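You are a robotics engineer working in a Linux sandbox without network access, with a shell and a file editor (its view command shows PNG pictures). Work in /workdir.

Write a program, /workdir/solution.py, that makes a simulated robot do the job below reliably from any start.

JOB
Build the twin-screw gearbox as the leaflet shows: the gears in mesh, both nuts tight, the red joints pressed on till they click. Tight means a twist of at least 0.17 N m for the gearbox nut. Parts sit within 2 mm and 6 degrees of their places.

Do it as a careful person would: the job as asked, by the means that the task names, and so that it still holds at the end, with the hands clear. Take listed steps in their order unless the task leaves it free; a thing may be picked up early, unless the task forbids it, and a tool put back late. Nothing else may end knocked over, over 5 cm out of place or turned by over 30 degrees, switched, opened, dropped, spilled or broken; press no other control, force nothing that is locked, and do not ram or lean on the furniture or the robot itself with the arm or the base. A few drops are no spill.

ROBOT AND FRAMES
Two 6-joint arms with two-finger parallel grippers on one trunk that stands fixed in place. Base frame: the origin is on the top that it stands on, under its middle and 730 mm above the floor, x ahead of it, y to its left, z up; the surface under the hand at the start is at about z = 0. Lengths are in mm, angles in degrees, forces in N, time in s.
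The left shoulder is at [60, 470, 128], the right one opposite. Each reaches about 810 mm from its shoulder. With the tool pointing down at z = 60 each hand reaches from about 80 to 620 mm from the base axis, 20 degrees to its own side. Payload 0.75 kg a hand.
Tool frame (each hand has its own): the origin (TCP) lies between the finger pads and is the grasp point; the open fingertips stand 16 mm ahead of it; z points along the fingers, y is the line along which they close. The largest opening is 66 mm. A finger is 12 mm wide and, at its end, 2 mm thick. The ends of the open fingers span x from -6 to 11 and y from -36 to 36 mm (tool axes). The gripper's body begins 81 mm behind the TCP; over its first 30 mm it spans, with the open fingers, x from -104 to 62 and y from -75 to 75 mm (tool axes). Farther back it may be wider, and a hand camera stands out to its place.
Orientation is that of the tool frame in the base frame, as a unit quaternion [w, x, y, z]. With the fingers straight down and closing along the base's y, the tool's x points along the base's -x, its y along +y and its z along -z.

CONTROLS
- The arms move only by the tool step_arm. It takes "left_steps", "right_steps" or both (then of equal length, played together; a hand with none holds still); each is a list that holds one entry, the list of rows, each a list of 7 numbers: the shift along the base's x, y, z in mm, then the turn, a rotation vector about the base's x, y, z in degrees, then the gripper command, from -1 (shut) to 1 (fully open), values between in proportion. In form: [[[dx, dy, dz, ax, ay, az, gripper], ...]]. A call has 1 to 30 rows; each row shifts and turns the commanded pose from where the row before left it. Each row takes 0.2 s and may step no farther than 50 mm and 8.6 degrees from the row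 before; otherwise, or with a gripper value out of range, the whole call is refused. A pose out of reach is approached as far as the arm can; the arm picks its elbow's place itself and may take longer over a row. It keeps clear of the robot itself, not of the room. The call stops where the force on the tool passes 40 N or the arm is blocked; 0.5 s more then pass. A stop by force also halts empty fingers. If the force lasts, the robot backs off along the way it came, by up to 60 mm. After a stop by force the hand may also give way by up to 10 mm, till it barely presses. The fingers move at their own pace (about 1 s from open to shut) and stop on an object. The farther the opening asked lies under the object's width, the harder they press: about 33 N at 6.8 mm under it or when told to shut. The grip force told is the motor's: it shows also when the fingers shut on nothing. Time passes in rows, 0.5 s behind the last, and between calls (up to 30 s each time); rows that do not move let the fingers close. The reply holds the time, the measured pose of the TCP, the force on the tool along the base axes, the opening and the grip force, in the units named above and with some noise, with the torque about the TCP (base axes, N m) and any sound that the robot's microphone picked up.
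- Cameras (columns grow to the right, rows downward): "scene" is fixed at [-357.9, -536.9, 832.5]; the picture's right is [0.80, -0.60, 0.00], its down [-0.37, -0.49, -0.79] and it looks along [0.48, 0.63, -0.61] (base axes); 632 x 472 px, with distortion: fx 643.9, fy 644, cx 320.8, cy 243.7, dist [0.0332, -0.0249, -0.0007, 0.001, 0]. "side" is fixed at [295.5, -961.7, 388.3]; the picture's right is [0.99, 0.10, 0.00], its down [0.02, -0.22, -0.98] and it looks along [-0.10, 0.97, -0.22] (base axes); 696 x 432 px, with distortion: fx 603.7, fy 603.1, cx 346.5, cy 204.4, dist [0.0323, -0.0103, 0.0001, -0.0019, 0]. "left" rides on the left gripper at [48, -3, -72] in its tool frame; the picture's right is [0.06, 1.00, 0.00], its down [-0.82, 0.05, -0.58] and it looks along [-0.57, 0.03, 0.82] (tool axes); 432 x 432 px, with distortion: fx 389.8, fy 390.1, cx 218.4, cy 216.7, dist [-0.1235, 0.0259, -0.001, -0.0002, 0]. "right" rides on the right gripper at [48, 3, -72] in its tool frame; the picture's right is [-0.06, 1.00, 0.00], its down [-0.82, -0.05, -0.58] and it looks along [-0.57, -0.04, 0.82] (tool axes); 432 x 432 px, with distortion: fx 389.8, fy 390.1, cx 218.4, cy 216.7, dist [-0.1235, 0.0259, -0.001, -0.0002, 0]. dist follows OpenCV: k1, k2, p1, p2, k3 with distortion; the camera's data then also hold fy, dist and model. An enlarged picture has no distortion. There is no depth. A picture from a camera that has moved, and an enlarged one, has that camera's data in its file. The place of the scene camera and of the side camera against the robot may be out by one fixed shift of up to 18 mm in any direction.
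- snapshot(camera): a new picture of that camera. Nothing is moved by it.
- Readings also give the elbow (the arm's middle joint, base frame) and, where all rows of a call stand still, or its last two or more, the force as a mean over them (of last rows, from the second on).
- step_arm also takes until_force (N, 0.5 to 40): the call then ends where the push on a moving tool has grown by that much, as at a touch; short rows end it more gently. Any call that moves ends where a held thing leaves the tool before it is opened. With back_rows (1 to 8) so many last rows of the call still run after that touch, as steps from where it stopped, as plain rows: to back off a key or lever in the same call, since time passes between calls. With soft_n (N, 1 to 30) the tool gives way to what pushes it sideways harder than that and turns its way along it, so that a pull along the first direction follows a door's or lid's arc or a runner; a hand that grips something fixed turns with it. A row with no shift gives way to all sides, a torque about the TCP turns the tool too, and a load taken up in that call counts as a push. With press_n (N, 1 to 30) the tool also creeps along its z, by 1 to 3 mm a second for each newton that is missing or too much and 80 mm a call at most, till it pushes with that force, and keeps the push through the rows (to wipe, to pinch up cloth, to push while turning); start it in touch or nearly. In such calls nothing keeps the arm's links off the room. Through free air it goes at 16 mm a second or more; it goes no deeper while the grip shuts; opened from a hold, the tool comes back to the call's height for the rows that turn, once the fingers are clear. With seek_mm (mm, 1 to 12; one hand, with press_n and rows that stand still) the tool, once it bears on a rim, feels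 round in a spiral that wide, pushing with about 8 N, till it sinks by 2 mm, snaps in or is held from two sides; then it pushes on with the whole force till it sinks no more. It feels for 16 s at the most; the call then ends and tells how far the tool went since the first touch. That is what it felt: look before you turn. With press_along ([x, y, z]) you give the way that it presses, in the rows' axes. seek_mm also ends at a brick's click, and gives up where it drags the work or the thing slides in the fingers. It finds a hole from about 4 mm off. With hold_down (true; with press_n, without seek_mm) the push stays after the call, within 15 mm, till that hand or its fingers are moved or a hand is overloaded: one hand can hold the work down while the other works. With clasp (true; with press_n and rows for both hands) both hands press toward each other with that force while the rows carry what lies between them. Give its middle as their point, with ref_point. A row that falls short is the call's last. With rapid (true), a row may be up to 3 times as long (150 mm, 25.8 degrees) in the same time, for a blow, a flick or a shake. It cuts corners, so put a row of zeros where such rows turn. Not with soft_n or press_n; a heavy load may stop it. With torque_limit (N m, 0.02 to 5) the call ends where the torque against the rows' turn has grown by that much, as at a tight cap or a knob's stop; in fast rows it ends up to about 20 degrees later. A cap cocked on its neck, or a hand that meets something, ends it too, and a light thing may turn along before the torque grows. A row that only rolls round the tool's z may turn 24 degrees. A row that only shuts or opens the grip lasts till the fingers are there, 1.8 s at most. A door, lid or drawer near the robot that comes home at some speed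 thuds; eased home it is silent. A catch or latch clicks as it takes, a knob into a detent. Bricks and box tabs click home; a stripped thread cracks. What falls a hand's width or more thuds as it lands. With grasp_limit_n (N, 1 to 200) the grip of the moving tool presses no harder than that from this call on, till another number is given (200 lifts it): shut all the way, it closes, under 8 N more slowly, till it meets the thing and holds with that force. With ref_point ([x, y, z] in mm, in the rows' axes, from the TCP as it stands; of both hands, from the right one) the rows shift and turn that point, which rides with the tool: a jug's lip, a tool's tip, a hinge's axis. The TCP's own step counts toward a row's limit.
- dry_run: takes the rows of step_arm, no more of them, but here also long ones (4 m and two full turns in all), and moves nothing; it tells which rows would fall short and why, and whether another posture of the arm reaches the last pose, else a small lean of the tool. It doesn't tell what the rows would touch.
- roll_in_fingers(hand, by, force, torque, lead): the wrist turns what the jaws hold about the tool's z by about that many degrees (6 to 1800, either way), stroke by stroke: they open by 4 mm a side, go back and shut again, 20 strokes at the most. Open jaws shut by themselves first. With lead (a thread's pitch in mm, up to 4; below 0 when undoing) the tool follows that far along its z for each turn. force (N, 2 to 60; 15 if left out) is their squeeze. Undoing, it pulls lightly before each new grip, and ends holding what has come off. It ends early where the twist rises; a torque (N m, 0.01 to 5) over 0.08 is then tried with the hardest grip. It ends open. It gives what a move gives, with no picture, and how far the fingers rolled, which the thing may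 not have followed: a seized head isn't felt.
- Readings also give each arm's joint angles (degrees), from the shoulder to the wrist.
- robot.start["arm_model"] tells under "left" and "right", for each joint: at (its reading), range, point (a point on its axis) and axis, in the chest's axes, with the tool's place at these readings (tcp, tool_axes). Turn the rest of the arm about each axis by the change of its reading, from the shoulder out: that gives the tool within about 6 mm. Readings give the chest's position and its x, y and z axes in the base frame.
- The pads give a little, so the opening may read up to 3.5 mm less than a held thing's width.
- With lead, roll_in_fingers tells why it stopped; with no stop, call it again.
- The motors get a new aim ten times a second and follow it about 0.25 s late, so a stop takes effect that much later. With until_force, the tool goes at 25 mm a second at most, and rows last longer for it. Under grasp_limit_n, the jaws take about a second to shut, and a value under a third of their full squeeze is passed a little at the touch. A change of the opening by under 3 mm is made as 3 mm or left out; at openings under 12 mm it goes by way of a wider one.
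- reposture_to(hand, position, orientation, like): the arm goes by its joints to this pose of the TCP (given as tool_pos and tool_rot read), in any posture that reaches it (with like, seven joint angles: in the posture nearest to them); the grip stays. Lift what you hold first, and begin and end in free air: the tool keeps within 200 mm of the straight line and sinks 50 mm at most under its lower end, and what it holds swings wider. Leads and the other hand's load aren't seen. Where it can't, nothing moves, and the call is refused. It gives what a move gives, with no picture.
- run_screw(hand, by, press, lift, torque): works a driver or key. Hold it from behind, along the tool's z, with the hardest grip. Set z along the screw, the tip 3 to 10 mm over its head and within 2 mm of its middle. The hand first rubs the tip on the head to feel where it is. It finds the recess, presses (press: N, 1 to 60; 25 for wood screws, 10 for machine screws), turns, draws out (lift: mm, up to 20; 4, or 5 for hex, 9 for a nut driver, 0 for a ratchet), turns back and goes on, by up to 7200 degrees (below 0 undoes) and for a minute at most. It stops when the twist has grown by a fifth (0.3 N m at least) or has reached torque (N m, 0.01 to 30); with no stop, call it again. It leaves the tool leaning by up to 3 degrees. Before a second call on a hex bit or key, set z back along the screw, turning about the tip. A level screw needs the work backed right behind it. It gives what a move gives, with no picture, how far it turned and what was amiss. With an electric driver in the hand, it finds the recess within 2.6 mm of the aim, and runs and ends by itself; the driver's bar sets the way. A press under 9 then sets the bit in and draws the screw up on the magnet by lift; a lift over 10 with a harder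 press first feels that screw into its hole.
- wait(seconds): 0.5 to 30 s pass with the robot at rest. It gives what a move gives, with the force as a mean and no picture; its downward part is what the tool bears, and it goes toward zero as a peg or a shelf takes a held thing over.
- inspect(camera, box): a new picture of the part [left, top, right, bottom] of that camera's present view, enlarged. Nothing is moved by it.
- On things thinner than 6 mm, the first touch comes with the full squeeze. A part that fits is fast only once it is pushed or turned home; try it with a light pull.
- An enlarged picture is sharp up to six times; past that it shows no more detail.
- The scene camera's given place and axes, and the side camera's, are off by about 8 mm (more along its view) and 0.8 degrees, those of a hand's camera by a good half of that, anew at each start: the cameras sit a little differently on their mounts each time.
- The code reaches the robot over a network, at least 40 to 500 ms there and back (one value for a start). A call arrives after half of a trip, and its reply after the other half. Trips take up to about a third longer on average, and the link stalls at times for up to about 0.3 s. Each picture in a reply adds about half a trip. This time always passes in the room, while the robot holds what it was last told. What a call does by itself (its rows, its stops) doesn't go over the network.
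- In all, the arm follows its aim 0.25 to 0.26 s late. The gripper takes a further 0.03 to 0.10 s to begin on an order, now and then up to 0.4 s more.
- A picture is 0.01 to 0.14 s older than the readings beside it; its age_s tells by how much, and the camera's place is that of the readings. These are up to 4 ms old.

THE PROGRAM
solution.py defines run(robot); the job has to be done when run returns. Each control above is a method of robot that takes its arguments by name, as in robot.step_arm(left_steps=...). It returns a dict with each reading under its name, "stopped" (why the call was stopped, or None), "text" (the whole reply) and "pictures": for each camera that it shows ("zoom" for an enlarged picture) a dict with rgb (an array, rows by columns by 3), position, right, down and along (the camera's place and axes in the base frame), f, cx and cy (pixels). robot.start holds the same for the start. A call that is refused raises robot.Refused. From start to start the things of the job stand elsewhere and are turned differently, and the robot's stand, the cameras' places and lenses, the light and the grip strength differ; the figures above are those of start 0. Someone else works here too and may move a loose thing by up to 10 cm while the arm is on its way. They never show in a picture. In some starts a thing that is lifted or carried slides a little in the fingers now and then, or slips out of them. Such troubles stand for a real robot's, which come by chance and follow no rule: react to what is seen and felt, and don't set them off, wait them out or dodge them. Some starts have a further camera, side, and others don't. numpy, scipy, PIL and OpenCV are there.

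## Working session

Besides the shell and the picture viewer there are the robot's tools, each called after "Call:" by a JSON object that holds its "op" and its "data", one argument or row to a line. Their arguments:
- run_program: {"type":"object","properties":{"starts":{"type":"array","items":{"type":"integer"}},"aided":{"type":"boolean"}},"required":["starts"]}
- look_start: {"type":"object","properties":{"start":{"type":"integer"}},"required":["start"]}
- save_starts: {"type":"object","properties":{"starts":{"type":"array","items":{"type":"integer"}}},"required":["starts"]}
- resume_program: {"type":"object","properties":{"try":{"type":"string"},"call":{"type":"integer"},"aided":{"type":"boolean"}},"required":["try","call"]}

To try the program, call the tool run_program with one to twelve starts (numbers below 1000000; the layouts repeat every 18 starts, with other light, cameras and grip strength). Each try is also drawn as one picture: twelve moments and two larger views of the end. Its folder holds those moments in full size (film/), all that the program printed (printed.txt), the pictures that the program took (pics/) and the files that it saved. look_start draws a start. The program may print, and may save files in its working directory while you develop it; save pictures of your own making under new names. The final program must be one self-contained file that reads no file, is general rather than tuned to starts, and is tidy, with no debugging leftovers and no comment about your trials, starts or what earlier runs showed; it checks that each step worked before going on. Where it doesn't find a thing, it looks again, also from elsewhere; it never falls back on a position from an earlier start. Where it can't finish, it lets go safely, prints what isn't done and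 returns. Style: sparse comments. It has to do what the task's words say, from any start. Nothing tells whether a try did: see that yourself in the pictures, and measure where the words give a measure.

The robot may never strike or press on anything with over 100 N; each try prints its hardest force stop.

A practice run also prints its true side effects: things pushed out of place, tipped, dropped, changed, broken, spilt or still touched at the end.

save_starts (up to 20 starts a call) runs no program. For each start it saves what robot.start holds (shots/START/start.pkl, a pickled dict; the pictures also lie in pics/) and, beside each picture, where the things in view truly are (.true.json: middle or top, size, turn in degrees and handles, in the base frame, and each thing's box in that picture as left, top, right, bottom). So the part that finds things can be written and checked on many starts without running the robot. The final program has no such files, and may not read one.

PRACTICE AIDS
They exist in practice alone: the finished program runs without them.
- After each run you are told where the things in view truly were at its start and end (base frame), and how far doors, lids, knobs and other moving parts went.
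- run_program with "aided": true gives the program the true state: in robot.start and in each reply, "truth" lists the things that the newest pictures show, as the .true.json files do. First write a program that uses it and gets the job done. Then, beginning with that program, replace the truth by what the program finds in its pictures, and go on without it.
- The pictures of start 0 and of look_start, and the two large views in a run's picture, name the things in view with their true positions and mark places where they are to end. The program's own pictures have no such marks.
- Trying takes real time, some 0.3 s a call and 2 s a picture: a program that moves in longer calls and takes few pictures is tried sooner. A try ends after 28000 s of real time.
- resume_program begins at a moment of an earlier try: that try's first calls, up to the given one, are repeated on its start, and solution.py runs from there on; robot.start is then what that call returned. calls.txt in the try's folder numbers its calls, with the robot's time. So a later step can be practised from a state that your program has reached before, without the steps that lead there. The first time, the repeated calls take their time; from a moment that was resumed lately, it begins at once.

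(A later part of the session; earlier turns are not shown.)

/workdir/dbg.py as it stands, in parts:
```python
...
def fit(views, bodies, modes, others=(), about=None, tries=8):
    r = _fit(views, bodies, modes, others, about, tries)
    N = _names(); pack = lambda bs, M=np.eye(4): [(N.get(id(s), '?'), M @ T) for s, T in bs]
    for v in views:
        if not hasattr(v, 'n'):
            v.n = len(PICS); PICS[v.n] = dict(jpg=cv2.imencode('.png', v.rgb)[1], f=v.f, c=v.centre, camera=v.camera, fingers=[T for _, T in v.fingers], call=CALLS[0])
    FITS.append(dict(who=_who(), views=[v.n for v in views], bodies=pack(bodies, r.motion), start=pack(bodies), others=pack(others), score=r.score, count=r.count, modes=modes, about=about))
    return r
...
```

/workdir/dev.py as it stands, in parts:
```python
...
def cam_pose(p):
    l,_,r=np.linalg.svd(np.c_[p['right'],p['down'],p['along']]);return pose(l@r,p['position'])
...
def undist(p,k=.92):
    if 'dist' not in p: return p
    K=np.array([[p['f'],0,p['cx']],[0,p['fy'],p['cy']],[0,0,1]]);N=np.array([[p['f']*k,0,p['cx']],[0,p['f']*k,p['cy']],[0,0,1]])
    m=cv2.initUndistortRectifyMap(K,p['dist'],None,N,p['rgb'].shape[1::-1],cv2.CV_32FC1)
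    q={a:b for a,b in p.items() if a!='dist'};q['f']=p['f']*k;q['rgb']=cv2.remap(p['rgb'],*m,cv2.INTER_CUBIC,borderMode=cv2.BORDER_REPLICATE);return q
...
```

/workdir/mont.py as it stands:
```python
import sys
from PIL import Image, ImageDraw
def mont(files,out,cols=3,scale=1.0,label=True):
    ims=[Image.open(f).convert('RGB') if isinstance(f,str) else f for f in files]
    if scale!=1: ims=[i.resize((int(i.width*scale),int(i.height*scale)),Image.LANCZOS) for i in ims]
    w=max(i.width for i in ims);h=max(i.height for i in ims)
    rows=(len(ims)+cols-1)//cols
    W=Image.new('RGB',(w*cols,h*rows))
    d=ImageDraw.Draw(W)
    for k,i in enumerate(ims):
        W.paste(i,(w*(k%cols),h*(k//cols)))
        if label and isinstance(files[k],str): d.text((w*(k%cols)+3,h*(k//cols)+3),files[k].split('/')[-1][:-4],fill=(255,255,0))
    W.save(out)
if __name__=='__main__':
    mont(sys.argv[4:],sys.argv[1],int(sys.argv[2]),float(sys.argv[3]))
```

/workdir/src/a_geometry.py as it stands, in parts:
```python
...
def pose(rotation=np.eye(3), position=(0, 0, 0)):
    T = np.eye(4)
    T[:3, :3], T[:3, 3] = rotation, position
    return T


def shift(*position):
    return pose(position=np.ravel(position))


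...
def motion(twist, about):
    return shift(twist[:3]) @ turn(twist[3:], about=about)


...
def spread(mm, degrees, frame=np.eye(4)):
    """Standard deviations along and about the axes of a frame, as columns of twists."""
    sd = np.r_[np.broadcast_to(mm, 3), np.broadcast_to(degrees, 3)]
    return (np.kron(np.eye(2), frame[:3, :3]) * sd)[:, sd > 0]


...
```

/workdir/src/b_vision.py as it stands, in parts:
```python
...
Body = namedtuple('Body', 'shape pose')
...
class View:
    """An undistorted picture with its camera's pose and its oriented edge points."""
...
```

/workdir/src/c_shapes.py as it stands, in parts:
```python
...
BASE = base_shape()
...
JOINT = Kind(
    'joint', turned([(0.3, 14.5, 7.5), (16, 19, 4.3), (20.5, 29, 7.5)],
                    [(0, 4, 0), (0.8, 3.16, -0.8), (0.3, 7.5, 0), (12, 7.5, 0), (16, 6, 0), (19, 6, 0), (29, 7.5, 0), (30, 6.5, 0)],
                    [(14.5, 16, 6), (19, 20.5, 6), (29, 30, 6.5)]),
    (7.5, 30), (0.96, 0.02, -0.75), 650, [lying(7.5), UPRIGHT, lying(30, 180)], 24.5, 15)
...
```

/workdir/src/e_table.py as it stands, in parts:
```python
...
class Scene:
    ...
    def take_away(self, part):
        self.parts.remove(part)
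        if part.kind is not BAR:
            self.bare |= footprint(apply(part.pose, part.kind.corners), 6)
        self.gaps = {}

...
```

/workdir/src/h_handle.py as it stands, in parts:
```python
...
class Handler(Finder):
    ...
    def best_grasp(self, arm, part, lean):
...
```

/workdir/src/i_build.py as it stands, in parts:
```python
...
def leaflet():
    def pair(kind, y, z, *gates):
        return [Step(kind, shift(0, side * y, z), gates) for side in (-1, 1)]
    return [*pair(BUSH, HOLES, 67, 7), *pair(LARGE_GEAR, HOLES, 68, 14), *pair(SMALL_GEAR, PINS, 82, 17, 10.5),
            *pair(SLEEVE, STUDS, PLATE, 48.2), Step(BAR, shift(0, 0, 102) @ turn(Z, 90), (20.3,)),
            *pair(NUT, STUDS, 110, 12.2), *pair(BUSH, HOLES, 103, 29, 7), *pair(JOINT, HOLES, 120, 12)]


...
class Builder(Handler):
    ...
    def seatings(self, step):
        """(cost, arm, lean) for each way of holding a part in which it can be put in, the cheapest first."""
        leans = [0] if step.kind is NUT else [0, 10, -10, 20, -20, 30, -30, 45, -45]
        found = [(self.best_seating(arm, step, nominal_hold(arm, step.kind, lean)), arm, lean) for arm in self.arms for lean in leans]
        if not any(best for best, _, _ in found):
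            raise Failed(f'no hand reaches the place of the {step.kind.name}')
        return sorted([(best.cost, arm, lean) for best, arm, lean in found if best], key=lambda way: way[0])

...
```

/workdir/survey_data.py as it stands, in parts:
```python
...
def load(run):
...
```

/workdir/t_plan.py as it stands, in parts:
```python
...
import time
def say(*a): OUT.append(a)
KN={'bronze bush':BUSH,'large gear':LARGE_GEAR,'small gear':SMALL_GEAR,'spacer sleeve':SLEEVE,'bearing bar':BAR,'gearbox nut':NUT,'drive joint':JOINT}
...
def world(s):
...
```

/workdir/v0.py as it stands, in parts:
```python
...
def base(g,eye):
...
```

```bash
cd /workdir && cat dev.py logs.py t_text.py show_truth.py; ls start0/pics shots/0/pics; python3 - <<'E'
import json,glob
for s in (8,16):
    th={}
    for f in glob.glob(f'shots/{s}/pics/*.true.json'):
        for t in json.load(open(f))['things']: th[(t['name'],tuple(t['centre']))]=t
    for t in th.values(): print(s,t['name'],t['centre'],t.get('size'),t.get('yaw'),t.get('tilt'))
E
```

```text
import glob,pickle,os,sys,json,__main__
for _f in sorted(glob.glob('/workdir/src/*.py')): exec(compile(open(_f).read(),_f,'exec'))
from PIL import Image
from mont import mont
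np.set_printoptions(precision=2,suppress=True,linewidth=200)
def cam_pose(p):
    l,_,r=np.linalg.svd(np.c_[p['right'],p['down'],p['along']]);return pose(l@r,p['position'])
def tool_pose(r,h):
    w,x,y,z=r[h+'_tool_rot'];return pose(Rotation.from_quat([x,y,z,w]).as_matrix(),r[h+'_tool_pos'])
def undist(p,k=.92):
    if 'dist' not in p: return p
    K=np.array([[p['f'],0,p['cx']],[0,p['fy'],p['cy']],[0,0,1]]);N=np.array([[p['f']*k,0,p['cx']],[0,p['f']*k,p['cy']],[0,0,1]])
    m=cv2.initUndistortRectifyMap(K,p['dist'],None,N,p['rgb'].shape[1::-1],cv2.CV_32FC1)
    q={a:b for a,b in p.items() if a!='dist'};q['f']=p['f']*k;q['rgb']=cv2.remap(p['rgb'],*m,cv2.INTER_CUBIC,borderMode=cv2.BORDER_REPLICATE);return q
def overlay(v,bodies,others=(),s=1,text='',col=(255,0,255),im=None):
    im=cv2.resize(v.rgb,None,fx=s,fy=s,interpolation=cv2.INTER_CUBIC) if im is None else np.array(im)
    if bodies:
        P,_=v.outline(bodies,others)
        for u in ((v.project(P)+.5)*s-.5).round().astype(int): im[u[1],u[0]]=col
    if text: cv2.putText(im,text,(3,12),cv2.FONT_HERSHEY_SIMPLEX,.4,(255,255,0),1)
    return Image.fromarray(im)
def refine(make,p0,sd,cases,iters=6,sig=(3,2,1.4,1,1,.7)):
    Shape.frozen={}
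    """cases: dicts views, T, modes, arg, others. make(p,arg)->list of Body in frame T. Joint LS of shape params and poses."""
    keys=list(sd);p=dict(p0);k=len(keys)
    for c in cases: c.setdefault('a',np.zeros(c['modes'].shape[1]))
    for s in sig:
        A=np.diag([1/sd[q]**2 for q in keys]);b=np.array([(p0[q]-p[q])/sd[q]**2 for q in keys]);keep=[];sc=[]
        for c in cases:
            T=moved(c['T'],c['modes']@c['a']);m=c['modes'].shape[1];H=np.zeros((k+m,k+m));g=np.zeros(k+m)
            B=lambda p:[Body(sh,T@t) for sh,t in make(p,c.get('arg'))]
            for v in c['views']:
                P,Tn=v.outline(B(p),c.get('others',()))
                if len(P)<5: continue
                u,n,rate=v.linearise(P,Tn,T[:3,3]);off,w=v.match(u,n,s);sc.append(w.mean())
                cols=[]
                for q in keys:
                    e=sd[q]*.01;al=np.vstack([np.c_[apply(t,x[0]),x[1]@t[:3,:3].T] for sh,t in B({**p,q:p[q]+e}) for x in [sh.edges(apply(inv(t),v.camera[:3,3]),v.f/4)]])
                    d,i=cKDTree(np.c_[al[:,:3],al[:,3:]*3]).query(np.c_[P,Tn*3]);x=((v.project(al[i,:3])-u)*n).sum(1);cols.append(x/e*(abs(x)<1.5))
                J=np.c_[np.array(cols).T,np.einsum('ni,nij->nj',n,rate)@c['modes']]
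                H+=(J.T*w)@J/(4*s*s);g+=(J.T*w)@off/(4*s*s)
            Hm=np.linalg.inv(H[k:,k:]+np.eye(m));gm=g[k:]-c['a']
            A+=H[:k,:k]-H[:k,k:]@Hm@H[k:,:k];b+=g[:k]-H[:k,k:]@Hm@gm;keep.append((Hm,gm,H[k:,:k]))
        d=np.linalg.solve(A,b)
        for q,x in zip(keys,d): p[q]+=x
        for c,(Hm,gm,C) in zip(cases,keep): c['a']=c['a']+Hm@(gm-C@d)
    for c in cases: c['fit']=moved(c['T'],c['modes']@c['a'])
    print({q:'%.3f+-%.3f'%(p[q],e) for q,e in zip(keys,np.sqrt(np.diag(np.linalg.inv(A))))},'score %.2f'%np.mean(sc))
    return p
for _n in ("View","Body","Shape"): globals()[_n].__module__="dev"
from dev import *
SH={'base':BASE,**{k.name+'-':k.toothless for k in KINDS},**{k.name:k.shape for k in KINDS}}
class Log:
    def __init__(s,run):
        s.d=pickle.load(open(glob.glob(f'/workdir/runs/{run}/log.pkl')[0],'rb'));s.fits=s.d['fits'];s.moves=s.d['moves'];s.c={}
    def view(s,n):
        if n not in s.c:
            p=s.d['pics'][n];s.c[n]=View(dict(rgb=cv2.imdecode(p['jpg'],1),f=p['f'],cx=p['c'][0],cy=p['c'][1]),p['camera'],[Body(f,T) for f,T in zip(FINGERS.values(),p['fingers'])]);s.c[n].n=n
        return s.c[n]
    def bodies(s,bs): return [Body(SH[n],T) for n,T in bs if n in SH]
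    def call(s,f): return s.d['pics'][f['views'][0]]['call']
    def draw(s,f,scale=1,k=0,im=None,col=(255,0,255)):
        return overlay(s.view(f['views'][k]),s.bodies(f['bodies']),s.bodies(f['others']),scale,'' if im else '%d %s %s %.2f n%d'%(s.d['pics'][f['views'][k]]['call'],f['who'][:22],f['bodies'][0][0],f['score'],f['count']),col,im)
    def best(s,test=lambda f:True):
        b={}
        for f in s.fits:
            key=(tuple(f['views']),f['bodies'][0][0])
            if test(f) and (key not in b or f['score']>b[key]['score']): b[key]=f
        return list(b.values())
    def calls(s,lo,hi,scale=1):
        ims={}
        for f in s.best():
            for k,n in enumerate(f['views']):
                if lo<=s.d['pics'][n]['call']<=hi:
                    ims[n]=s.draw(f,scale,k,ims.get(n),(0,255,255) if n in ims else (255,0,255))
        return [ims[n] for n in sorted(ims)]
def sheet(ims,cols=4,out='/tmp/m.png',scale=1):
    ims=[np.array(i) for i in ims];h=max(i.shape[0] for i in ims);w=max(i.shape[1] for i in ims)
    ims=[np.pad(i,((0,h-i.shape[0]),(0,w-i.shape[1]),(0,0))) for i in ims]
    cols=min(cols,len(ims))
    while len(ims)%cols: ims.append(ims[0]*0)
    M=Image.fromarray(np.vstack([np.hstack(ims[i:i+cols]) for i in range(0,len(ims),cols)]))
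    (M if scale==1 else M.resize((int(M.width*scale),int(M.height*scale)),Image.LANCZOS)).save(out)
if __name__=='__main__':
    a=sys.argv;sheet(Log(a[1]).calls(int(a[2]),int(a[3])),int(a[4]) if len(a)>4 else 4,scale=float(a[5]) if len(a)>5 else 1)
import pickle,sys,glob
d=pickle.load(open(glob.glob(f'runs/{sys.argv[1]}/log.pkl')[0],'rb'))
for c,n,k,t in d['texts']:
    if int(sys.argv[2])<=c<=int(sys.argv[3]):
        keep=[l for l in t.split('\n') if not l.startswith(('right_','chest','left_elbow','left_tool_rot'))]
        print(c,n,k,' | '.join(keep))
import json,glob,pickle,sys
for s in range(18):
    st=pickle.load(open(f'shots/{s}/start.pkl','rb'))
    th={}
    for f in glob.glob(f'shots/{s}/pics/*.true.json'):
        for t in json.load(open(f))['things']:
            th[(t['name'],tuple(t['centre']))]=t
    print('START',s,list(st['pictures']),st['left_tool_pos'],st['right_tool_pos'],st['chest position'], st['pictures']['scene']['position'], st['pictures']['scene']['rgb'].shape, st['pictures']['left']['rgb'].shape,st['pictures']['left']['f'])
    print('   '+'; '.join(f"{k[0]} {[int(c) for c in k[1]]} y{int(t['yaw'])} t{t['tilt']}" for k,t in sorted(th.items())))
shots/0/pics:
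000_left.json
000_left.png
000_left.true.json
000_right.json
000_right.png
000_right.true.json
000_scene.json
000_scene.png
000_scene.true.json
000_side.json
000_side.png
000_side.true.json

start0/pics:
000_left.json
000_left.png
000_right.json
000_right.png
000_scene.json
000_scene.png
000_side.json
000_side.png
8 bronze bush [339.0, -73.0, 8.0] [17.0, 17.0, 15.0] -69.0 0
8 bronze bush [302.0, 404.0, 8.0] [17.0, 17.0, 15.0] 53.0 0
8 bronze bush [81.0, 264.0, 8.0] [17.0, 17.0, 15.0] 131.0 0
8 bronze bush [90.0, -83.0, 8.0] [17.0, 17.0, 15.0] 74.0 0
8 large gear [-41.0, 254.0, 32.0] [45.0, 45.0, 64.0] -174.0 0
8 small gear [258.0, 478.0, 6.0] [24.0, 23.0, 11.0] -48.0 0
8 spacer sleeve [164.0, 175.0, 14.0] [15.0, 15.0, 28.0] -3.0 0
8 large gear [174.0, 326.0, 27.0] [45.0, 45.0, 64.0] -72.0 36
8 small gear [405.0, 380.0, 6.0] [24.0, 23.0, 11.0] -146.0 0
8 spacer sleeve [237.0, 433.0, 14.0] [15.0, 15.0, 28.0] 98.0 0
8 bearing bar [324.0, 220.0, 17.0] [194.0, 26.0, 8.0] -95.0 0
8 gearbox nut [127.0, 109.0, 7.0] [25.0, 25.0, 13.0] 65.0 0
8 drive joint [197.0, -117.0, 8.0] [15.0, 15.0, 30.0] -168.0 90
8 gearbox nut [95.0, -9.0, 7.0] [25.0, 25.0, 13.0] 56.0 0
8 drive joint [372.0, -19.0, 8.0] [15.0, 15.0, 30.0] 145.0 90
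8 bar rest [326.0, 240.0, 7.0] [124.0, 48.0, 13.0] -95.0 0
16 bronze bush [238.0, 165.0, 8.0] [17.0, 17.0, 15.0] 53.0 0
16 bronze bush [386.0, 127.0, 8.0] [17.0, 17.0, 15.0] -120.0 0
16 bronze bush [220.0, 391.0, 8.0] [17.0, 17.0, 15.0] -128.0 0
16 bronze bush [482.0, 318.0, 8.0] [17.0, 17.0, 15.0] 87.0 0
16 large gear [493.0, 598.0, 32.0] [45.0, 45.0, 64.0] -84.0 0
16 small gear [207.0, 495.0, 6.0] [24.0, 23.0, 11.0] 87.0 0
16 spacer sleeve [211.0, 310.0, 14.0] [15.0, 15.0, 28.0] -149.0 0
16 large gear [164.0, 586.0, 32.0] [45.0, 45.0, 64.0] 74.0 0
16 small gear [470.0, 463.0, 6.0] [24.0, 23.0, 11.0] 116.0 0
16 spacer sleeve [260.0, 367.0, 14.0] [15.0, 15.0, 28.0] -125.0 0
16 bearing bar [430.0, 217.0, 17.0] [194.0, 26.0, 8.0] -91.0 0
16 gearbox nut [430.0, 52.0, 7.0] [25.0, 25.0, 13.0] -19.0 0
16 drive joint [234.0, 36.0, 8.0] [15.0, 15.0, 30.0] 100.0 90
16 gearbox nut [231.0, 243.0, 7.0] [25.0, 25.0, 13.0] 135.0 0
16 drive joint [318.0, 86.0, 8.0] [15.0, 15.0, 30.0] 86.0 90
16 beacon mast [372.0, -607.0, 31.0] [11.0, 11.0, 54.0] -90.0 0
```

View /workdir/start0/pics/000_scene.png

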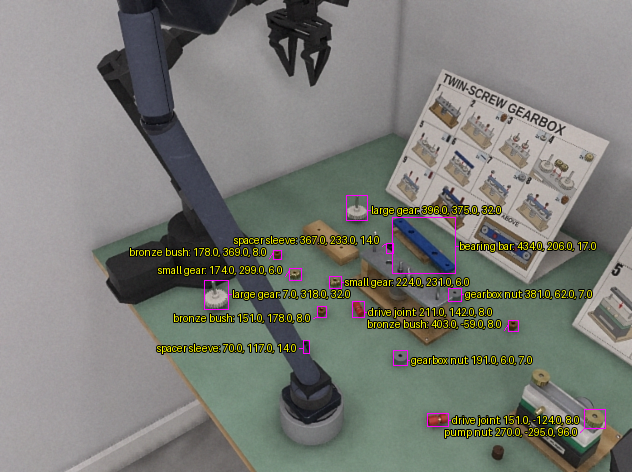

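```bash
cd /workdir && ls runs; python3 - <<'E'
from dev import *
for s in range(18):
    st=pickle.load(open(f'shots/{s}/start.pkl','rb'))
    out=[]
    for c in ('scene',):
        p=undist(st['pictures'][c]);v=View(p,cam_pose(p))
        best=None
        for x in (240,290,340,390):
            for y in (10,60,110,160):
                g=shift(x,y,0);r=fit([v],[Body(BASE,g)],spread((10,10,6),(1,1,3)),about=np.array([x,y,45.]))
                if best is None or r.score>best[0]: best=(r.score,(r.motion@g)[:3,3])
        print(s,'%.2f'%best[0],best[1])
E
```

```text
002_start0
003_start0
004_start0
005_start0
006_start0
007_start0
007_start1
007_start7
007_start9
008_start0
008_start1
008_start16
008_start8
009_start1
009_start10
009_start12
009_start16
009_start6
010_start0
010_start10
010_start6
011_start0
011_start10
012_start0
013_start10
014_start0
015_start0
015_start1
015_start10
016_start0
017_start0
018_start0
018_start1
018_start10
0 0.61 [308.67  97.01  -9.63]
1 0.62 [293.72 101.38 -11.26]
2 0.64 [233.89 103.25 -12.27]
3 0.74 [246.1   58.35 -13.5 ]
4 0.70 [326.35  46.58 -17.89]
5 0.60 [353.62  55.37  -8.57]
6 0.67 [335.31  56.05   8.  ]
7 0.68 [340.78  60.2   -9.26]
8 0.68 [231.13  93.61  -4.98]
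9 0.60 [318.6   45.76 -10.52]
10 0.69 [343.96  50.72 -17.36]
11 0.59 [331.18  44.88 -13.22]
12 0.66 [331.74  63.29  -8.5 ]
13 0.54 [333.78 126.53   3.53]
14 0.63 [341.59  64.   -15.26]
15 0.61 [341.53  71.32 -15.68]
16 0.30 [344.07 171.71   2.33]
17 0.27 [327.28  42.4   -4.78]
```

```bash
cd /workdir && python3 - <<'E'
import pickle
B={0:(290,110),1:(290,110),2:(240,110),3:(240,60),8:(240,110),13:(340,110),16:(340,210)}
for s in (4,5,6,7,9,10,11,12,14,15,17): B[s]=(340,60)
pickle.dump(B,open('bases.pkl','wb'))
E
grep -i -m3 "base" runs/009_start16/printed.txt runs/008_start16/printed.txt | cut -c1-200; python3 mont.py /tmp/m.png 2 1 shots/16/pics/000_scene.png shots/17/pics/000_scene.png
```

```text
runs/009_start16/printed.txt:base 0.7904609396611765 [347.86804505 261.00838018   0.        ] -1.1321544030327892
runs/008_start16/printed.txt:base 0.7829724587700796 [347.85473624 261.06200892   0.        ] -1.1282102749170944
```

View /tmp/m.png

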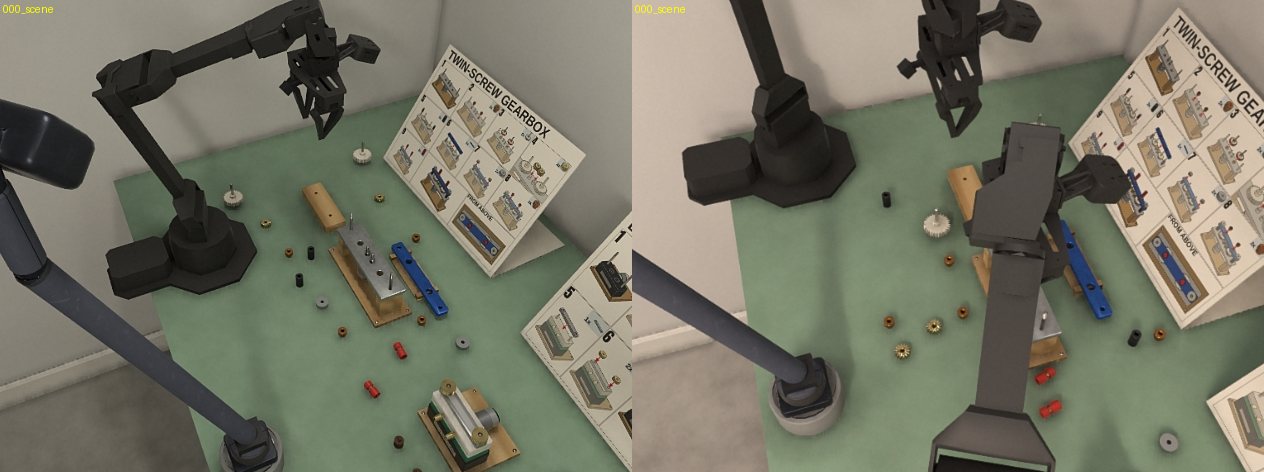

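```bash
cd /workdir && python3 - <<'E'
import pickle
B=pickle.load(open('bases.pkl','rb'));B[16]=(340,260)
pickle.dump(B,open('bases.pkl','wb'))
E
export OMP_NUM_THREADS=1 OPENBLAS_NUM_THREADS=1; (timeout 550 python3 t_plan.py 0 2 4 6 8 10 12 14 16 > /tmp/p1.txt 2>&1 & timeout 550 python3 t_plan.py 1 3 5 7 9 11 13 15 17 > /tmp/p2.txt 2>&1; wait); cat /tmp/p1.txt /tmp/p2.txt
```

```text
Traceback (most recent call last):
  File "/workdir/t_plan.py", line 30, in <module>
    g,d=B.plan(part,st,6+10*moves+6*(step.kind is JOINT));txt+='%s%+.0f(%.0f)'%(g.arm.name[0].upper(),OUT[-1][-2],OUT[-1][5])
        ~~~~~~^^^^^^^^^^^^^^^^^^^^^^^^^^^^^^^^^^^^^^^^^^^
  File "/workdir/src/i_build.py", line 220, in plan
    say(part.kind.name, part.place, part.pose[:3, 2], plan[0].arm.name, 'direct' if plan[1] else 'MOVE', least, plan[0].cost, 'lean', wrap(heading(plan[0].hold[[2, 0], 2]) - 180), plan[0].posture)
    ^^^
NameError: name 'say' is not defined
Traceback (most recent call last):
  File "/workdir/t_plan.py", line 30, in <module>
    g,d=B.plan(part,st,6+10*moves+6*(step.kind is JOINT));txt+='%s%+.0f(%.0f)'%(g.arm.name[0].upper(),OUT[-1][-2],OUT[-1][5])
        ~~~~~~^^^^^^^^^^^^^^^^^^^^^^^^^^^^^^^^^^^^^^^^^^^
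  File "/workdir/src/i_build.py", line 220, in plan
    say(part.kind.name, part.place, part.pose[:3, 2], plan[0].arm.name, 'direct' if plan[1] else 'MOVE', least, plan[0].cost, 'lean', wrap(heading(plan[0].hold[[2, 0], 2]) - 180), plan[0].posture)
    ^^^
NameError: name 'say' is not defined
```

```bash
cd /workdir && sed -i 's/^def say(\*a): OUT.append(a)/import dev\ndef say(*a): OUT.append(a)\ndev.say=say/' t_plan.py
export OMP_NUM_THREADS=1 OPENBLAS_NUM_THREADS=1; (timeout 550 python3 t_plan.py 0 2 4 6 8 10 12 14 16 > /tmp/p1.txt 2>&1 & timeout 550 python3 t_plan.py 1 3 5 7 9 11 13 15 17 > /tmp/p2.txt 2>&1; wait); cat /tmp/p1.txt /tmp/p2.txt
```

```text
0 (290, 110) 16s bu:(-1) bu:(3) la:(-1) la:L-20(4) sm:(0) sm:(-1) sl:(-1) sl:(-1) ba:(0) nu:(-1) nu:(-1) bu:(7) bu:R+0(7)>(-1) jo:L+45(19) jo:R+45(13)
2 (240, 110) 25s bu:(-0) bu:(1) la:(1) la:(-1) sm:(1) sm:(-1) sl:(-1) sl:(-1) ba:(0) nu:(-1) nu:(-1) bu:R+10(7) bu:L+10(7) jo:L-90(22)>L-90(31)>L-90(40)>L-90(50)> jo:L-90(22)>L-90(31)>L-90(41)>L-90(51)>
4 (340, 60) 24s bu:(-1) bu:(-1) la:(-1) la:(-1) sm:(0) sm:L+10(2) sl:L-10(4) sl:(-1) ba:(0) nu:R+0(0) nu:(-1) bu:R+10(6) bu:R+0(8)>(-1) jo:L-90(23)>L-90(33)>L-90(43)>L-90(53)> jo:R-45(18)
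6 (340, 60) 21s bu:(-1) bu:(-1) la:(2) la:(-1) sm:(0) sm:(-1) sl:L-10(4) sl:(-1) ba:L+10(3) nu:R+0(0) nu:(-1) bu:R+10(6) bu:R+0(6)>(-1) jo:L-90(22)>L-90(32)>L-90(43)>L-90(53)> jo:R+90(22)>L-45(11)
8 (240, 110) 16s bu:(-1) bu:(-1) la:L+30(5) la:(-1) sm:(1) sm:(-1) sl:(-1) sl:(-1) ba:(0) nu:(-1) nu:(-1) bu:R+10(7) bu:(-1) jo:L-90(22)>L-90(31)>L-90(41)>L-90(51)> jo:R+45(13)
10 (340, 60) 19s bu:(-1) bu:(-1) la:L-30(8) la:(-1) sm:(0) sm:(-1) sl:L-10(4) sl:(-1) ba:(0) nu:R+0(0) nu:(-1) bu:(1) bu:R+0(7)>(-1) jo:L-90(22)>L-90(32)>L-90(42)>L-90(52)> jo:R+90(22)>L-90(30)>L-90(40)>L-90(50)>
12 (340, 60) 20s bu:(-1) bu:(-1) la:(-1) la:R+0(6)>(-1) sm:(0) sm:(-1) sl:R+10(3) sl:(-1) ba:(0) nu:R+0(0) nu:R+0(7)>(-1) bu:(-0) bu:L+15(9)>(-1) jo:L-90(22)>L-90(32)>L-90(42)>L-90(52)> jo:R-90(23)>L-45(11)
14 (340, 60) 18s bu:(0) bu:(-1) la:(-1) la:(-1) sm:(0) sm:(-1) sl:L-10(4) sl:(-1) ba:R+20(7) nu:R+0(2) nu:(4) bu:(-0) bu:R+0(6)>(-1) jo:L-135(31)>L-90(32)>L-90(42)>L-90(52)> jo:L-45(11)
16 (340, 260) 19s bu:(-1) bu:(-1) la:FAIL the large gear cannot be grasped la:FAIL the large gear cannot be grasped sm:L-20(6) sm:(-1) sl:(-1) sl:(-1) ba:L-10(2) nu:(-1) nu:(-1) bu:(-1) bu:(-1) jo:L-90(28)>L-90(30)>L-90(40)>L-90(50)> jo:L-90(20)>L-90(30)>L-90(41)>L-90(50)>
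1 (290, 110) 17s bu:(-1) bu:(-1) la:(-1) la:(-1) sm:L-10(2) sm:(0) sl:(-1) sl:(-1) ba:(0) nu:(-1) nu:R+0(7)>(-1) bu:(4) bu:R+0(7)>(-1) jo:L-45(12) jo:R-45(12)
3 (240, 60) 20s bu:(-1) bu:(-1) la:(-1) la:(-1) sm:(1) sm:(-1) sl:(1) sl:(-1) ba:(0) nu:(-1) nu:R+0(11)>(-1) bu:R+0(0) bu:R+0(12)>(-1) jo:R+90(28)>L-90(32)>L-90(41)>L-90(51)> jo:FAIL the joint cannot be grasped
5 (340, 60) 23s bu:(-1) bu:(-1) la:L-20(4) la:(-1) sm:(0) sm:(-1) sl:L-10(4) sl:(-1) ba:(0) nu:R+0(0) nu:R+0(7)>(-1) bu:(6) bu:R+0(6)>(-1) jo:L-45(12) jo:L-45(11)
7 (340, 60) 20s bu:(-1) bu:(-1) la:(-1) la:(-1) sm:(0) sm:(-1) sl:L-10(4) sl:(-1) ba:L+10(3) nu:L-15(10)>R+0(0) nu:(-1) bu:(-0) bu:R+0(7)>(-1) jo:L-90(22)>L-90(32)>L-90(42)>L-90(52)> jo:R+90(22)>L-90(30)>L-90(40)>L-90(50)>
9 (340, 60) 17s bu:(-1) bu:(-1) la:(-1) la:(-1) sm:(2) sm:(-1) sl:L-10(4) sl:(-1) ba:(1) nu:R+0(0) nu:(6) bu:(-0) bu:R+0(6)>(-1) jo:L-90(34)>L-90(32)>L-90(42)>L-90(52)> jo:L-45(11)
11 (340, 60) 17s bu:(-1) bu:(-1) la:(-1) la:(-1) sm:(0) sm:(-1) sl:L-10(4) sl:(-1) ba:(0) nu:R+0(0) nu:(-1) bu:(-0) bu:R+0(7)>(-1) jo:FAIL the joint cannot be grasped jo:FAIL the joint cannot be grasped
13 (340, 110) 15s bu:(-1) bu:(-1) la:(-1) la:(-1) sm:(1) sm:(-1) sl:(-1) sl:(-1) ba:(0) nu:(-1) nu:R+0(7)>(-1) bu:(-1) bu:R+0(6)>(-1) jo:L+90(25)>L-45(17) jo:L-45(18)
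15 (340, 60) 19s bu:(-1) bu:(-1) la:L-10(2) la:(-1) sm:(0) sm:(-1) sl:L-10(4) sl:(-1) ba:(0) nu:R+0(0) nu:R+15(10)>(-1) bu:(-0) bu:(3) jo:R-90(25)>L+45(14) jo:L-90(21)>L-90(31)>L-45(18)
17 (340, 60) 14s bu:(-1) bu:(-1) la:(-1) la:(-1) sm:(0) sm:(-1) sl:R+10(3) sl:(-1) ba:(0) nu:R+0(0) nu:(4) bu:(-0) bu:R+15(10)>(-1) jo:FAIL the joint cannot be grasped jo:R-45(12)
```

```bash
cd /workdir && cat > t_j.py <<'E'
import t_plan
from t_plan import *
t_plan.BASES=pickle.load(open('bases.pkl','rb'));t_plan.OUT=[]
for s in map(int,sys.argv[1:]):
    B=world(s);st=leaflet()
    B.scene.mounted=[(x.kind,x.seat) for x in st[:-2]]
    for p in [p for p in B.scene.parts if p.kind is not JOINT]: B.scene.take_away(p)
    print('start',s,B.scene.base[:2,3])
    for step in st[-2:]: print('  seat',[(round(c,1),a.name[0],l) for c,a,l in B.seatings(step)])
    for p in B.scene.parts:
        print('  ',p.place,p.pose[:3,2],[(a.name[0],l,round(g.cost,1)) for a in B.arms for l in (45,-45,60,-60,90,-90,135,-135) for g in [B.best_grasp(a,p,l)] if g])
E
python3 t_j.py 0 3 11 17 2 | sed 's/np.float64//g'
```

```text
start 0 [290. 110.]
  seat [((-0.7), 'l', 0), ((1.0), 'l', 10), ((1.0), 'l', -10), ((2.5), 'l', 20), ((2.8), 'l', -20), ((3.4), 'r', -20), ((4.2), 'l', 30), ((4.6), 'l', -30), ((5.1), 'r', -30), ((6.1), 'r', 20), ((6.5), 'r', 30), ((6.8), 'l', 45), ((7.2), 'l', -45), ((7.8), 'r', -45), ((8.5), 'r', 45), ((12.4), 'r', 10)]
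  seat [((-1.0), 'l', 0), ((0.7), 'l', 10), ((0.7), 'l', -10), ((2.4), 'l', 20), ((2.4), 'l', -20), ((4.1), 'l', 30), ((4.1), 'l', -30), ((6.8), 'l', -45), ((6.8), 'l', 45), ((8.5), 'r', 45), ((9.0), 'r', -45), ((15.9), 'r', 30), ((16.6), 'r', -30)]
   [211. 142.   0.] [-0.34 -0.94  0.  ] [('l', 45, (15.2)), ('l', -45, (11.7)), ('l', 60, (7.9)), ('l', -60, (8.0)), ('r', 45, (13.0)), ('r', 60, (5.9))]
   [ 151. -124.    0.] [ 0.91 -0.41  0.  ] [('r', 45, (5.0)), ('r', -45, (3.7)), ('r', 60, (3.1)), ('r', -60, (2.5)), ('r', 90, (0.0)), ('r', -90, (0.0)), ('r', -135, (5.2))]
start 3 [240.  60.]
  seat [((-0.6), 'l', 0), ((0.2), 'r', 0), ((1.0), 'l', 10), ((1.2), 'l', -10), ((1.7), 'r', -10), ((2.4), 'r', 10), ((2.7), 'l', 20), ((2.9), 'l', -20), ((3.4), 'r', -20), ((4.1), 'r', 20), ((4.2), 'l', 30), ((4.6), 'l', -30), ((5.1), 'r', -30), ((5.8), 'r', 30), ((6.8), 'l', 45), ((7.2), 'l', -45), ((7.8), 'r', -45), ((8.3), 'r', 45)]
  seat [((-1.0), 'l', 0), ((0.7), 'l', 10), ((0.7), 'l', -10), ((2.4), 'l', 20), ((2.4), 'l', -20), ((4.1), 'l', 30), ((4.1), 'l', -30), ((5.7), 'r', 30), ((5.8), 'r', 20), ((5.9), 'r', -20), ((6.4), 'r', -30), ((6.8), 'l', -45), ((6.9), 'l', 45), ((7.9), 'r', 45), ((8.7), 'r', -45)]
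   [96. -2.  0.] [0.64 0.77 0.  ] [('l', 60, (2.8)), ('l', 90, (6.3)), ('l', -90, (3.5)), ('r', 60, (4.8)), ('r', 90, (8.1)), ('r', -90, (2.2))]
   [234. -66.   0.] [-0.68 -0.73  0.  ] [('r', 60, (3.5)), ('r', -60, (3.9))]
start 11 [340.  60.]
  seat [((1.0), 'l', 10), ((1.2), 'l', 0), ((1.4), 'l', -10), ((2.5), 'l', 20), ((3.1), 'l', -20), ((3.1), 'r', -10), ((3.4), 'r', -20), ((4.2), 'l', 30), ((4.4), 'r', 20), ((4.8), 'l', -30), ((5.1), 'r', -30), ((5.8), 'r', 10), ((6.0), 'r', 30), ((6.8), 'l', 45), ((7.2), 'l', -45), ((7.8), 'r', -45), ((8.3), 'r', 45)]
  seat [((-1.0), 'l', 0), ((0.7), 'l', 10), ((0.7), 'l', -10), ((2.4), 'l', 20), ((2.4), 'l', -20), ((4.1), 'l', -30), ((4.2), 'l', 30), ((6.7), 'r', -30), ((6.8), 'l', -45), ((6.9), 'l', 45), ((7.6), 'r', 30), ((8.0), 'r', 45), ((8.9), 'r', -45)]
   [305. 183.   0.] [-0.83 -0.56  0.  ] []
   [395. 105.   0.] [0.29 0.96 0.  ] []
start 17 [340.  60.]
  seat [((1.0), 'l', 10), ((1.2), 'l', 0), ((1.4), 'l', -10), ((2.5), 'l', 20), ((3.1), 'l', -20), ((3.2), 'r', -10), ((3.4), 'r', -20), ((4.2), 'l', 30), ((4.4), 'r', 20), ((4.8), 'l', -30), ((5.1), 'r', -30), ((5.7), 'r', 10), ((6.0), 'r', 30), ((6.8), 'l', 45), ((7.2), 'l', -45), ((7.8), 'r', -45), ((8.3), 'r', 45)]
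  seat [((-1.0), 'l', 0), ((0.7), 'l', 10), ((0.7), 'l', -10), ((2.4), 'l', 20), ((2.4), 'l', -20), ((4.1), 'l', -30), ((4.2), 'l', 30), ((6.8), 'r', -30), ((6.8), 'l', -45), ((6.9), 'l', 45), ((7.6), 'r', 30), ((8.0), 'r', 45), ((8.9), 'r', -45)]
   [ 324. -116.    0.] [-0.98 -0.21  0.  ] [('r', 45, (4.3)), ('r', -45, (3.7)), ('r', 60, (2.5)), ('r', -60, (2.5)), ('r', 90, (8.0)), ('r', -90, (8.0))]
   [337. -66.   0.] [ 0.28 -0.96  0.  ] [('r', 60, (8.5))]
start 2 [240. 110.]
  seat [((-0.7), 'l', 0), ((1.0), 'l', 10), ((1.2), 'l', -10), ((2.6), 'l', 20), ((2.9), 'l', -20), ((3.4), 'r', -20), ((4.2), 'r', -10), ((4.2), 'l', 30), ((4.6), 'l', -30), ((4.9), 'r', 20), ((5.1), 'r', -30), ((6.2), 'r', 30), ((6.8), 'l', 45), ((6.9), 'r', 10), ((7.3), 'l', -45), ((7.8), 'r', -45), ((8.5), 'r', 45)]
  seat [((-1.0), 'l', 0), ((0.7), 'l', 10), ((0.7), 'l', -10), ((2.4), 'l', 20), ((2.4), 'l', -20), ((4.1), 'l', 30), ((4.1), 'l', -30), ((6.8), 'l', -45), ((6.8), 'l', 45), ((8.4), 'r', 45), ((9.0), 'r', 30), ((9.0), 'r', -45), ((9.2), 'r', -30)]
   [170. -66.   0.] [0.95 0.33 0.  ] [('l', 90, (0.0)), ('l', -90, (0.0)), ('r', 90, (0.7)), ('r', -90, (0.0))]
   [314. 291.   0.] [ 0.09 -1.    0.  ] [('l', 90, (1.0)), ('l', -90, (0.0)), ('l', 135, (6.4)), ('l', -135, (5.1))]
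```

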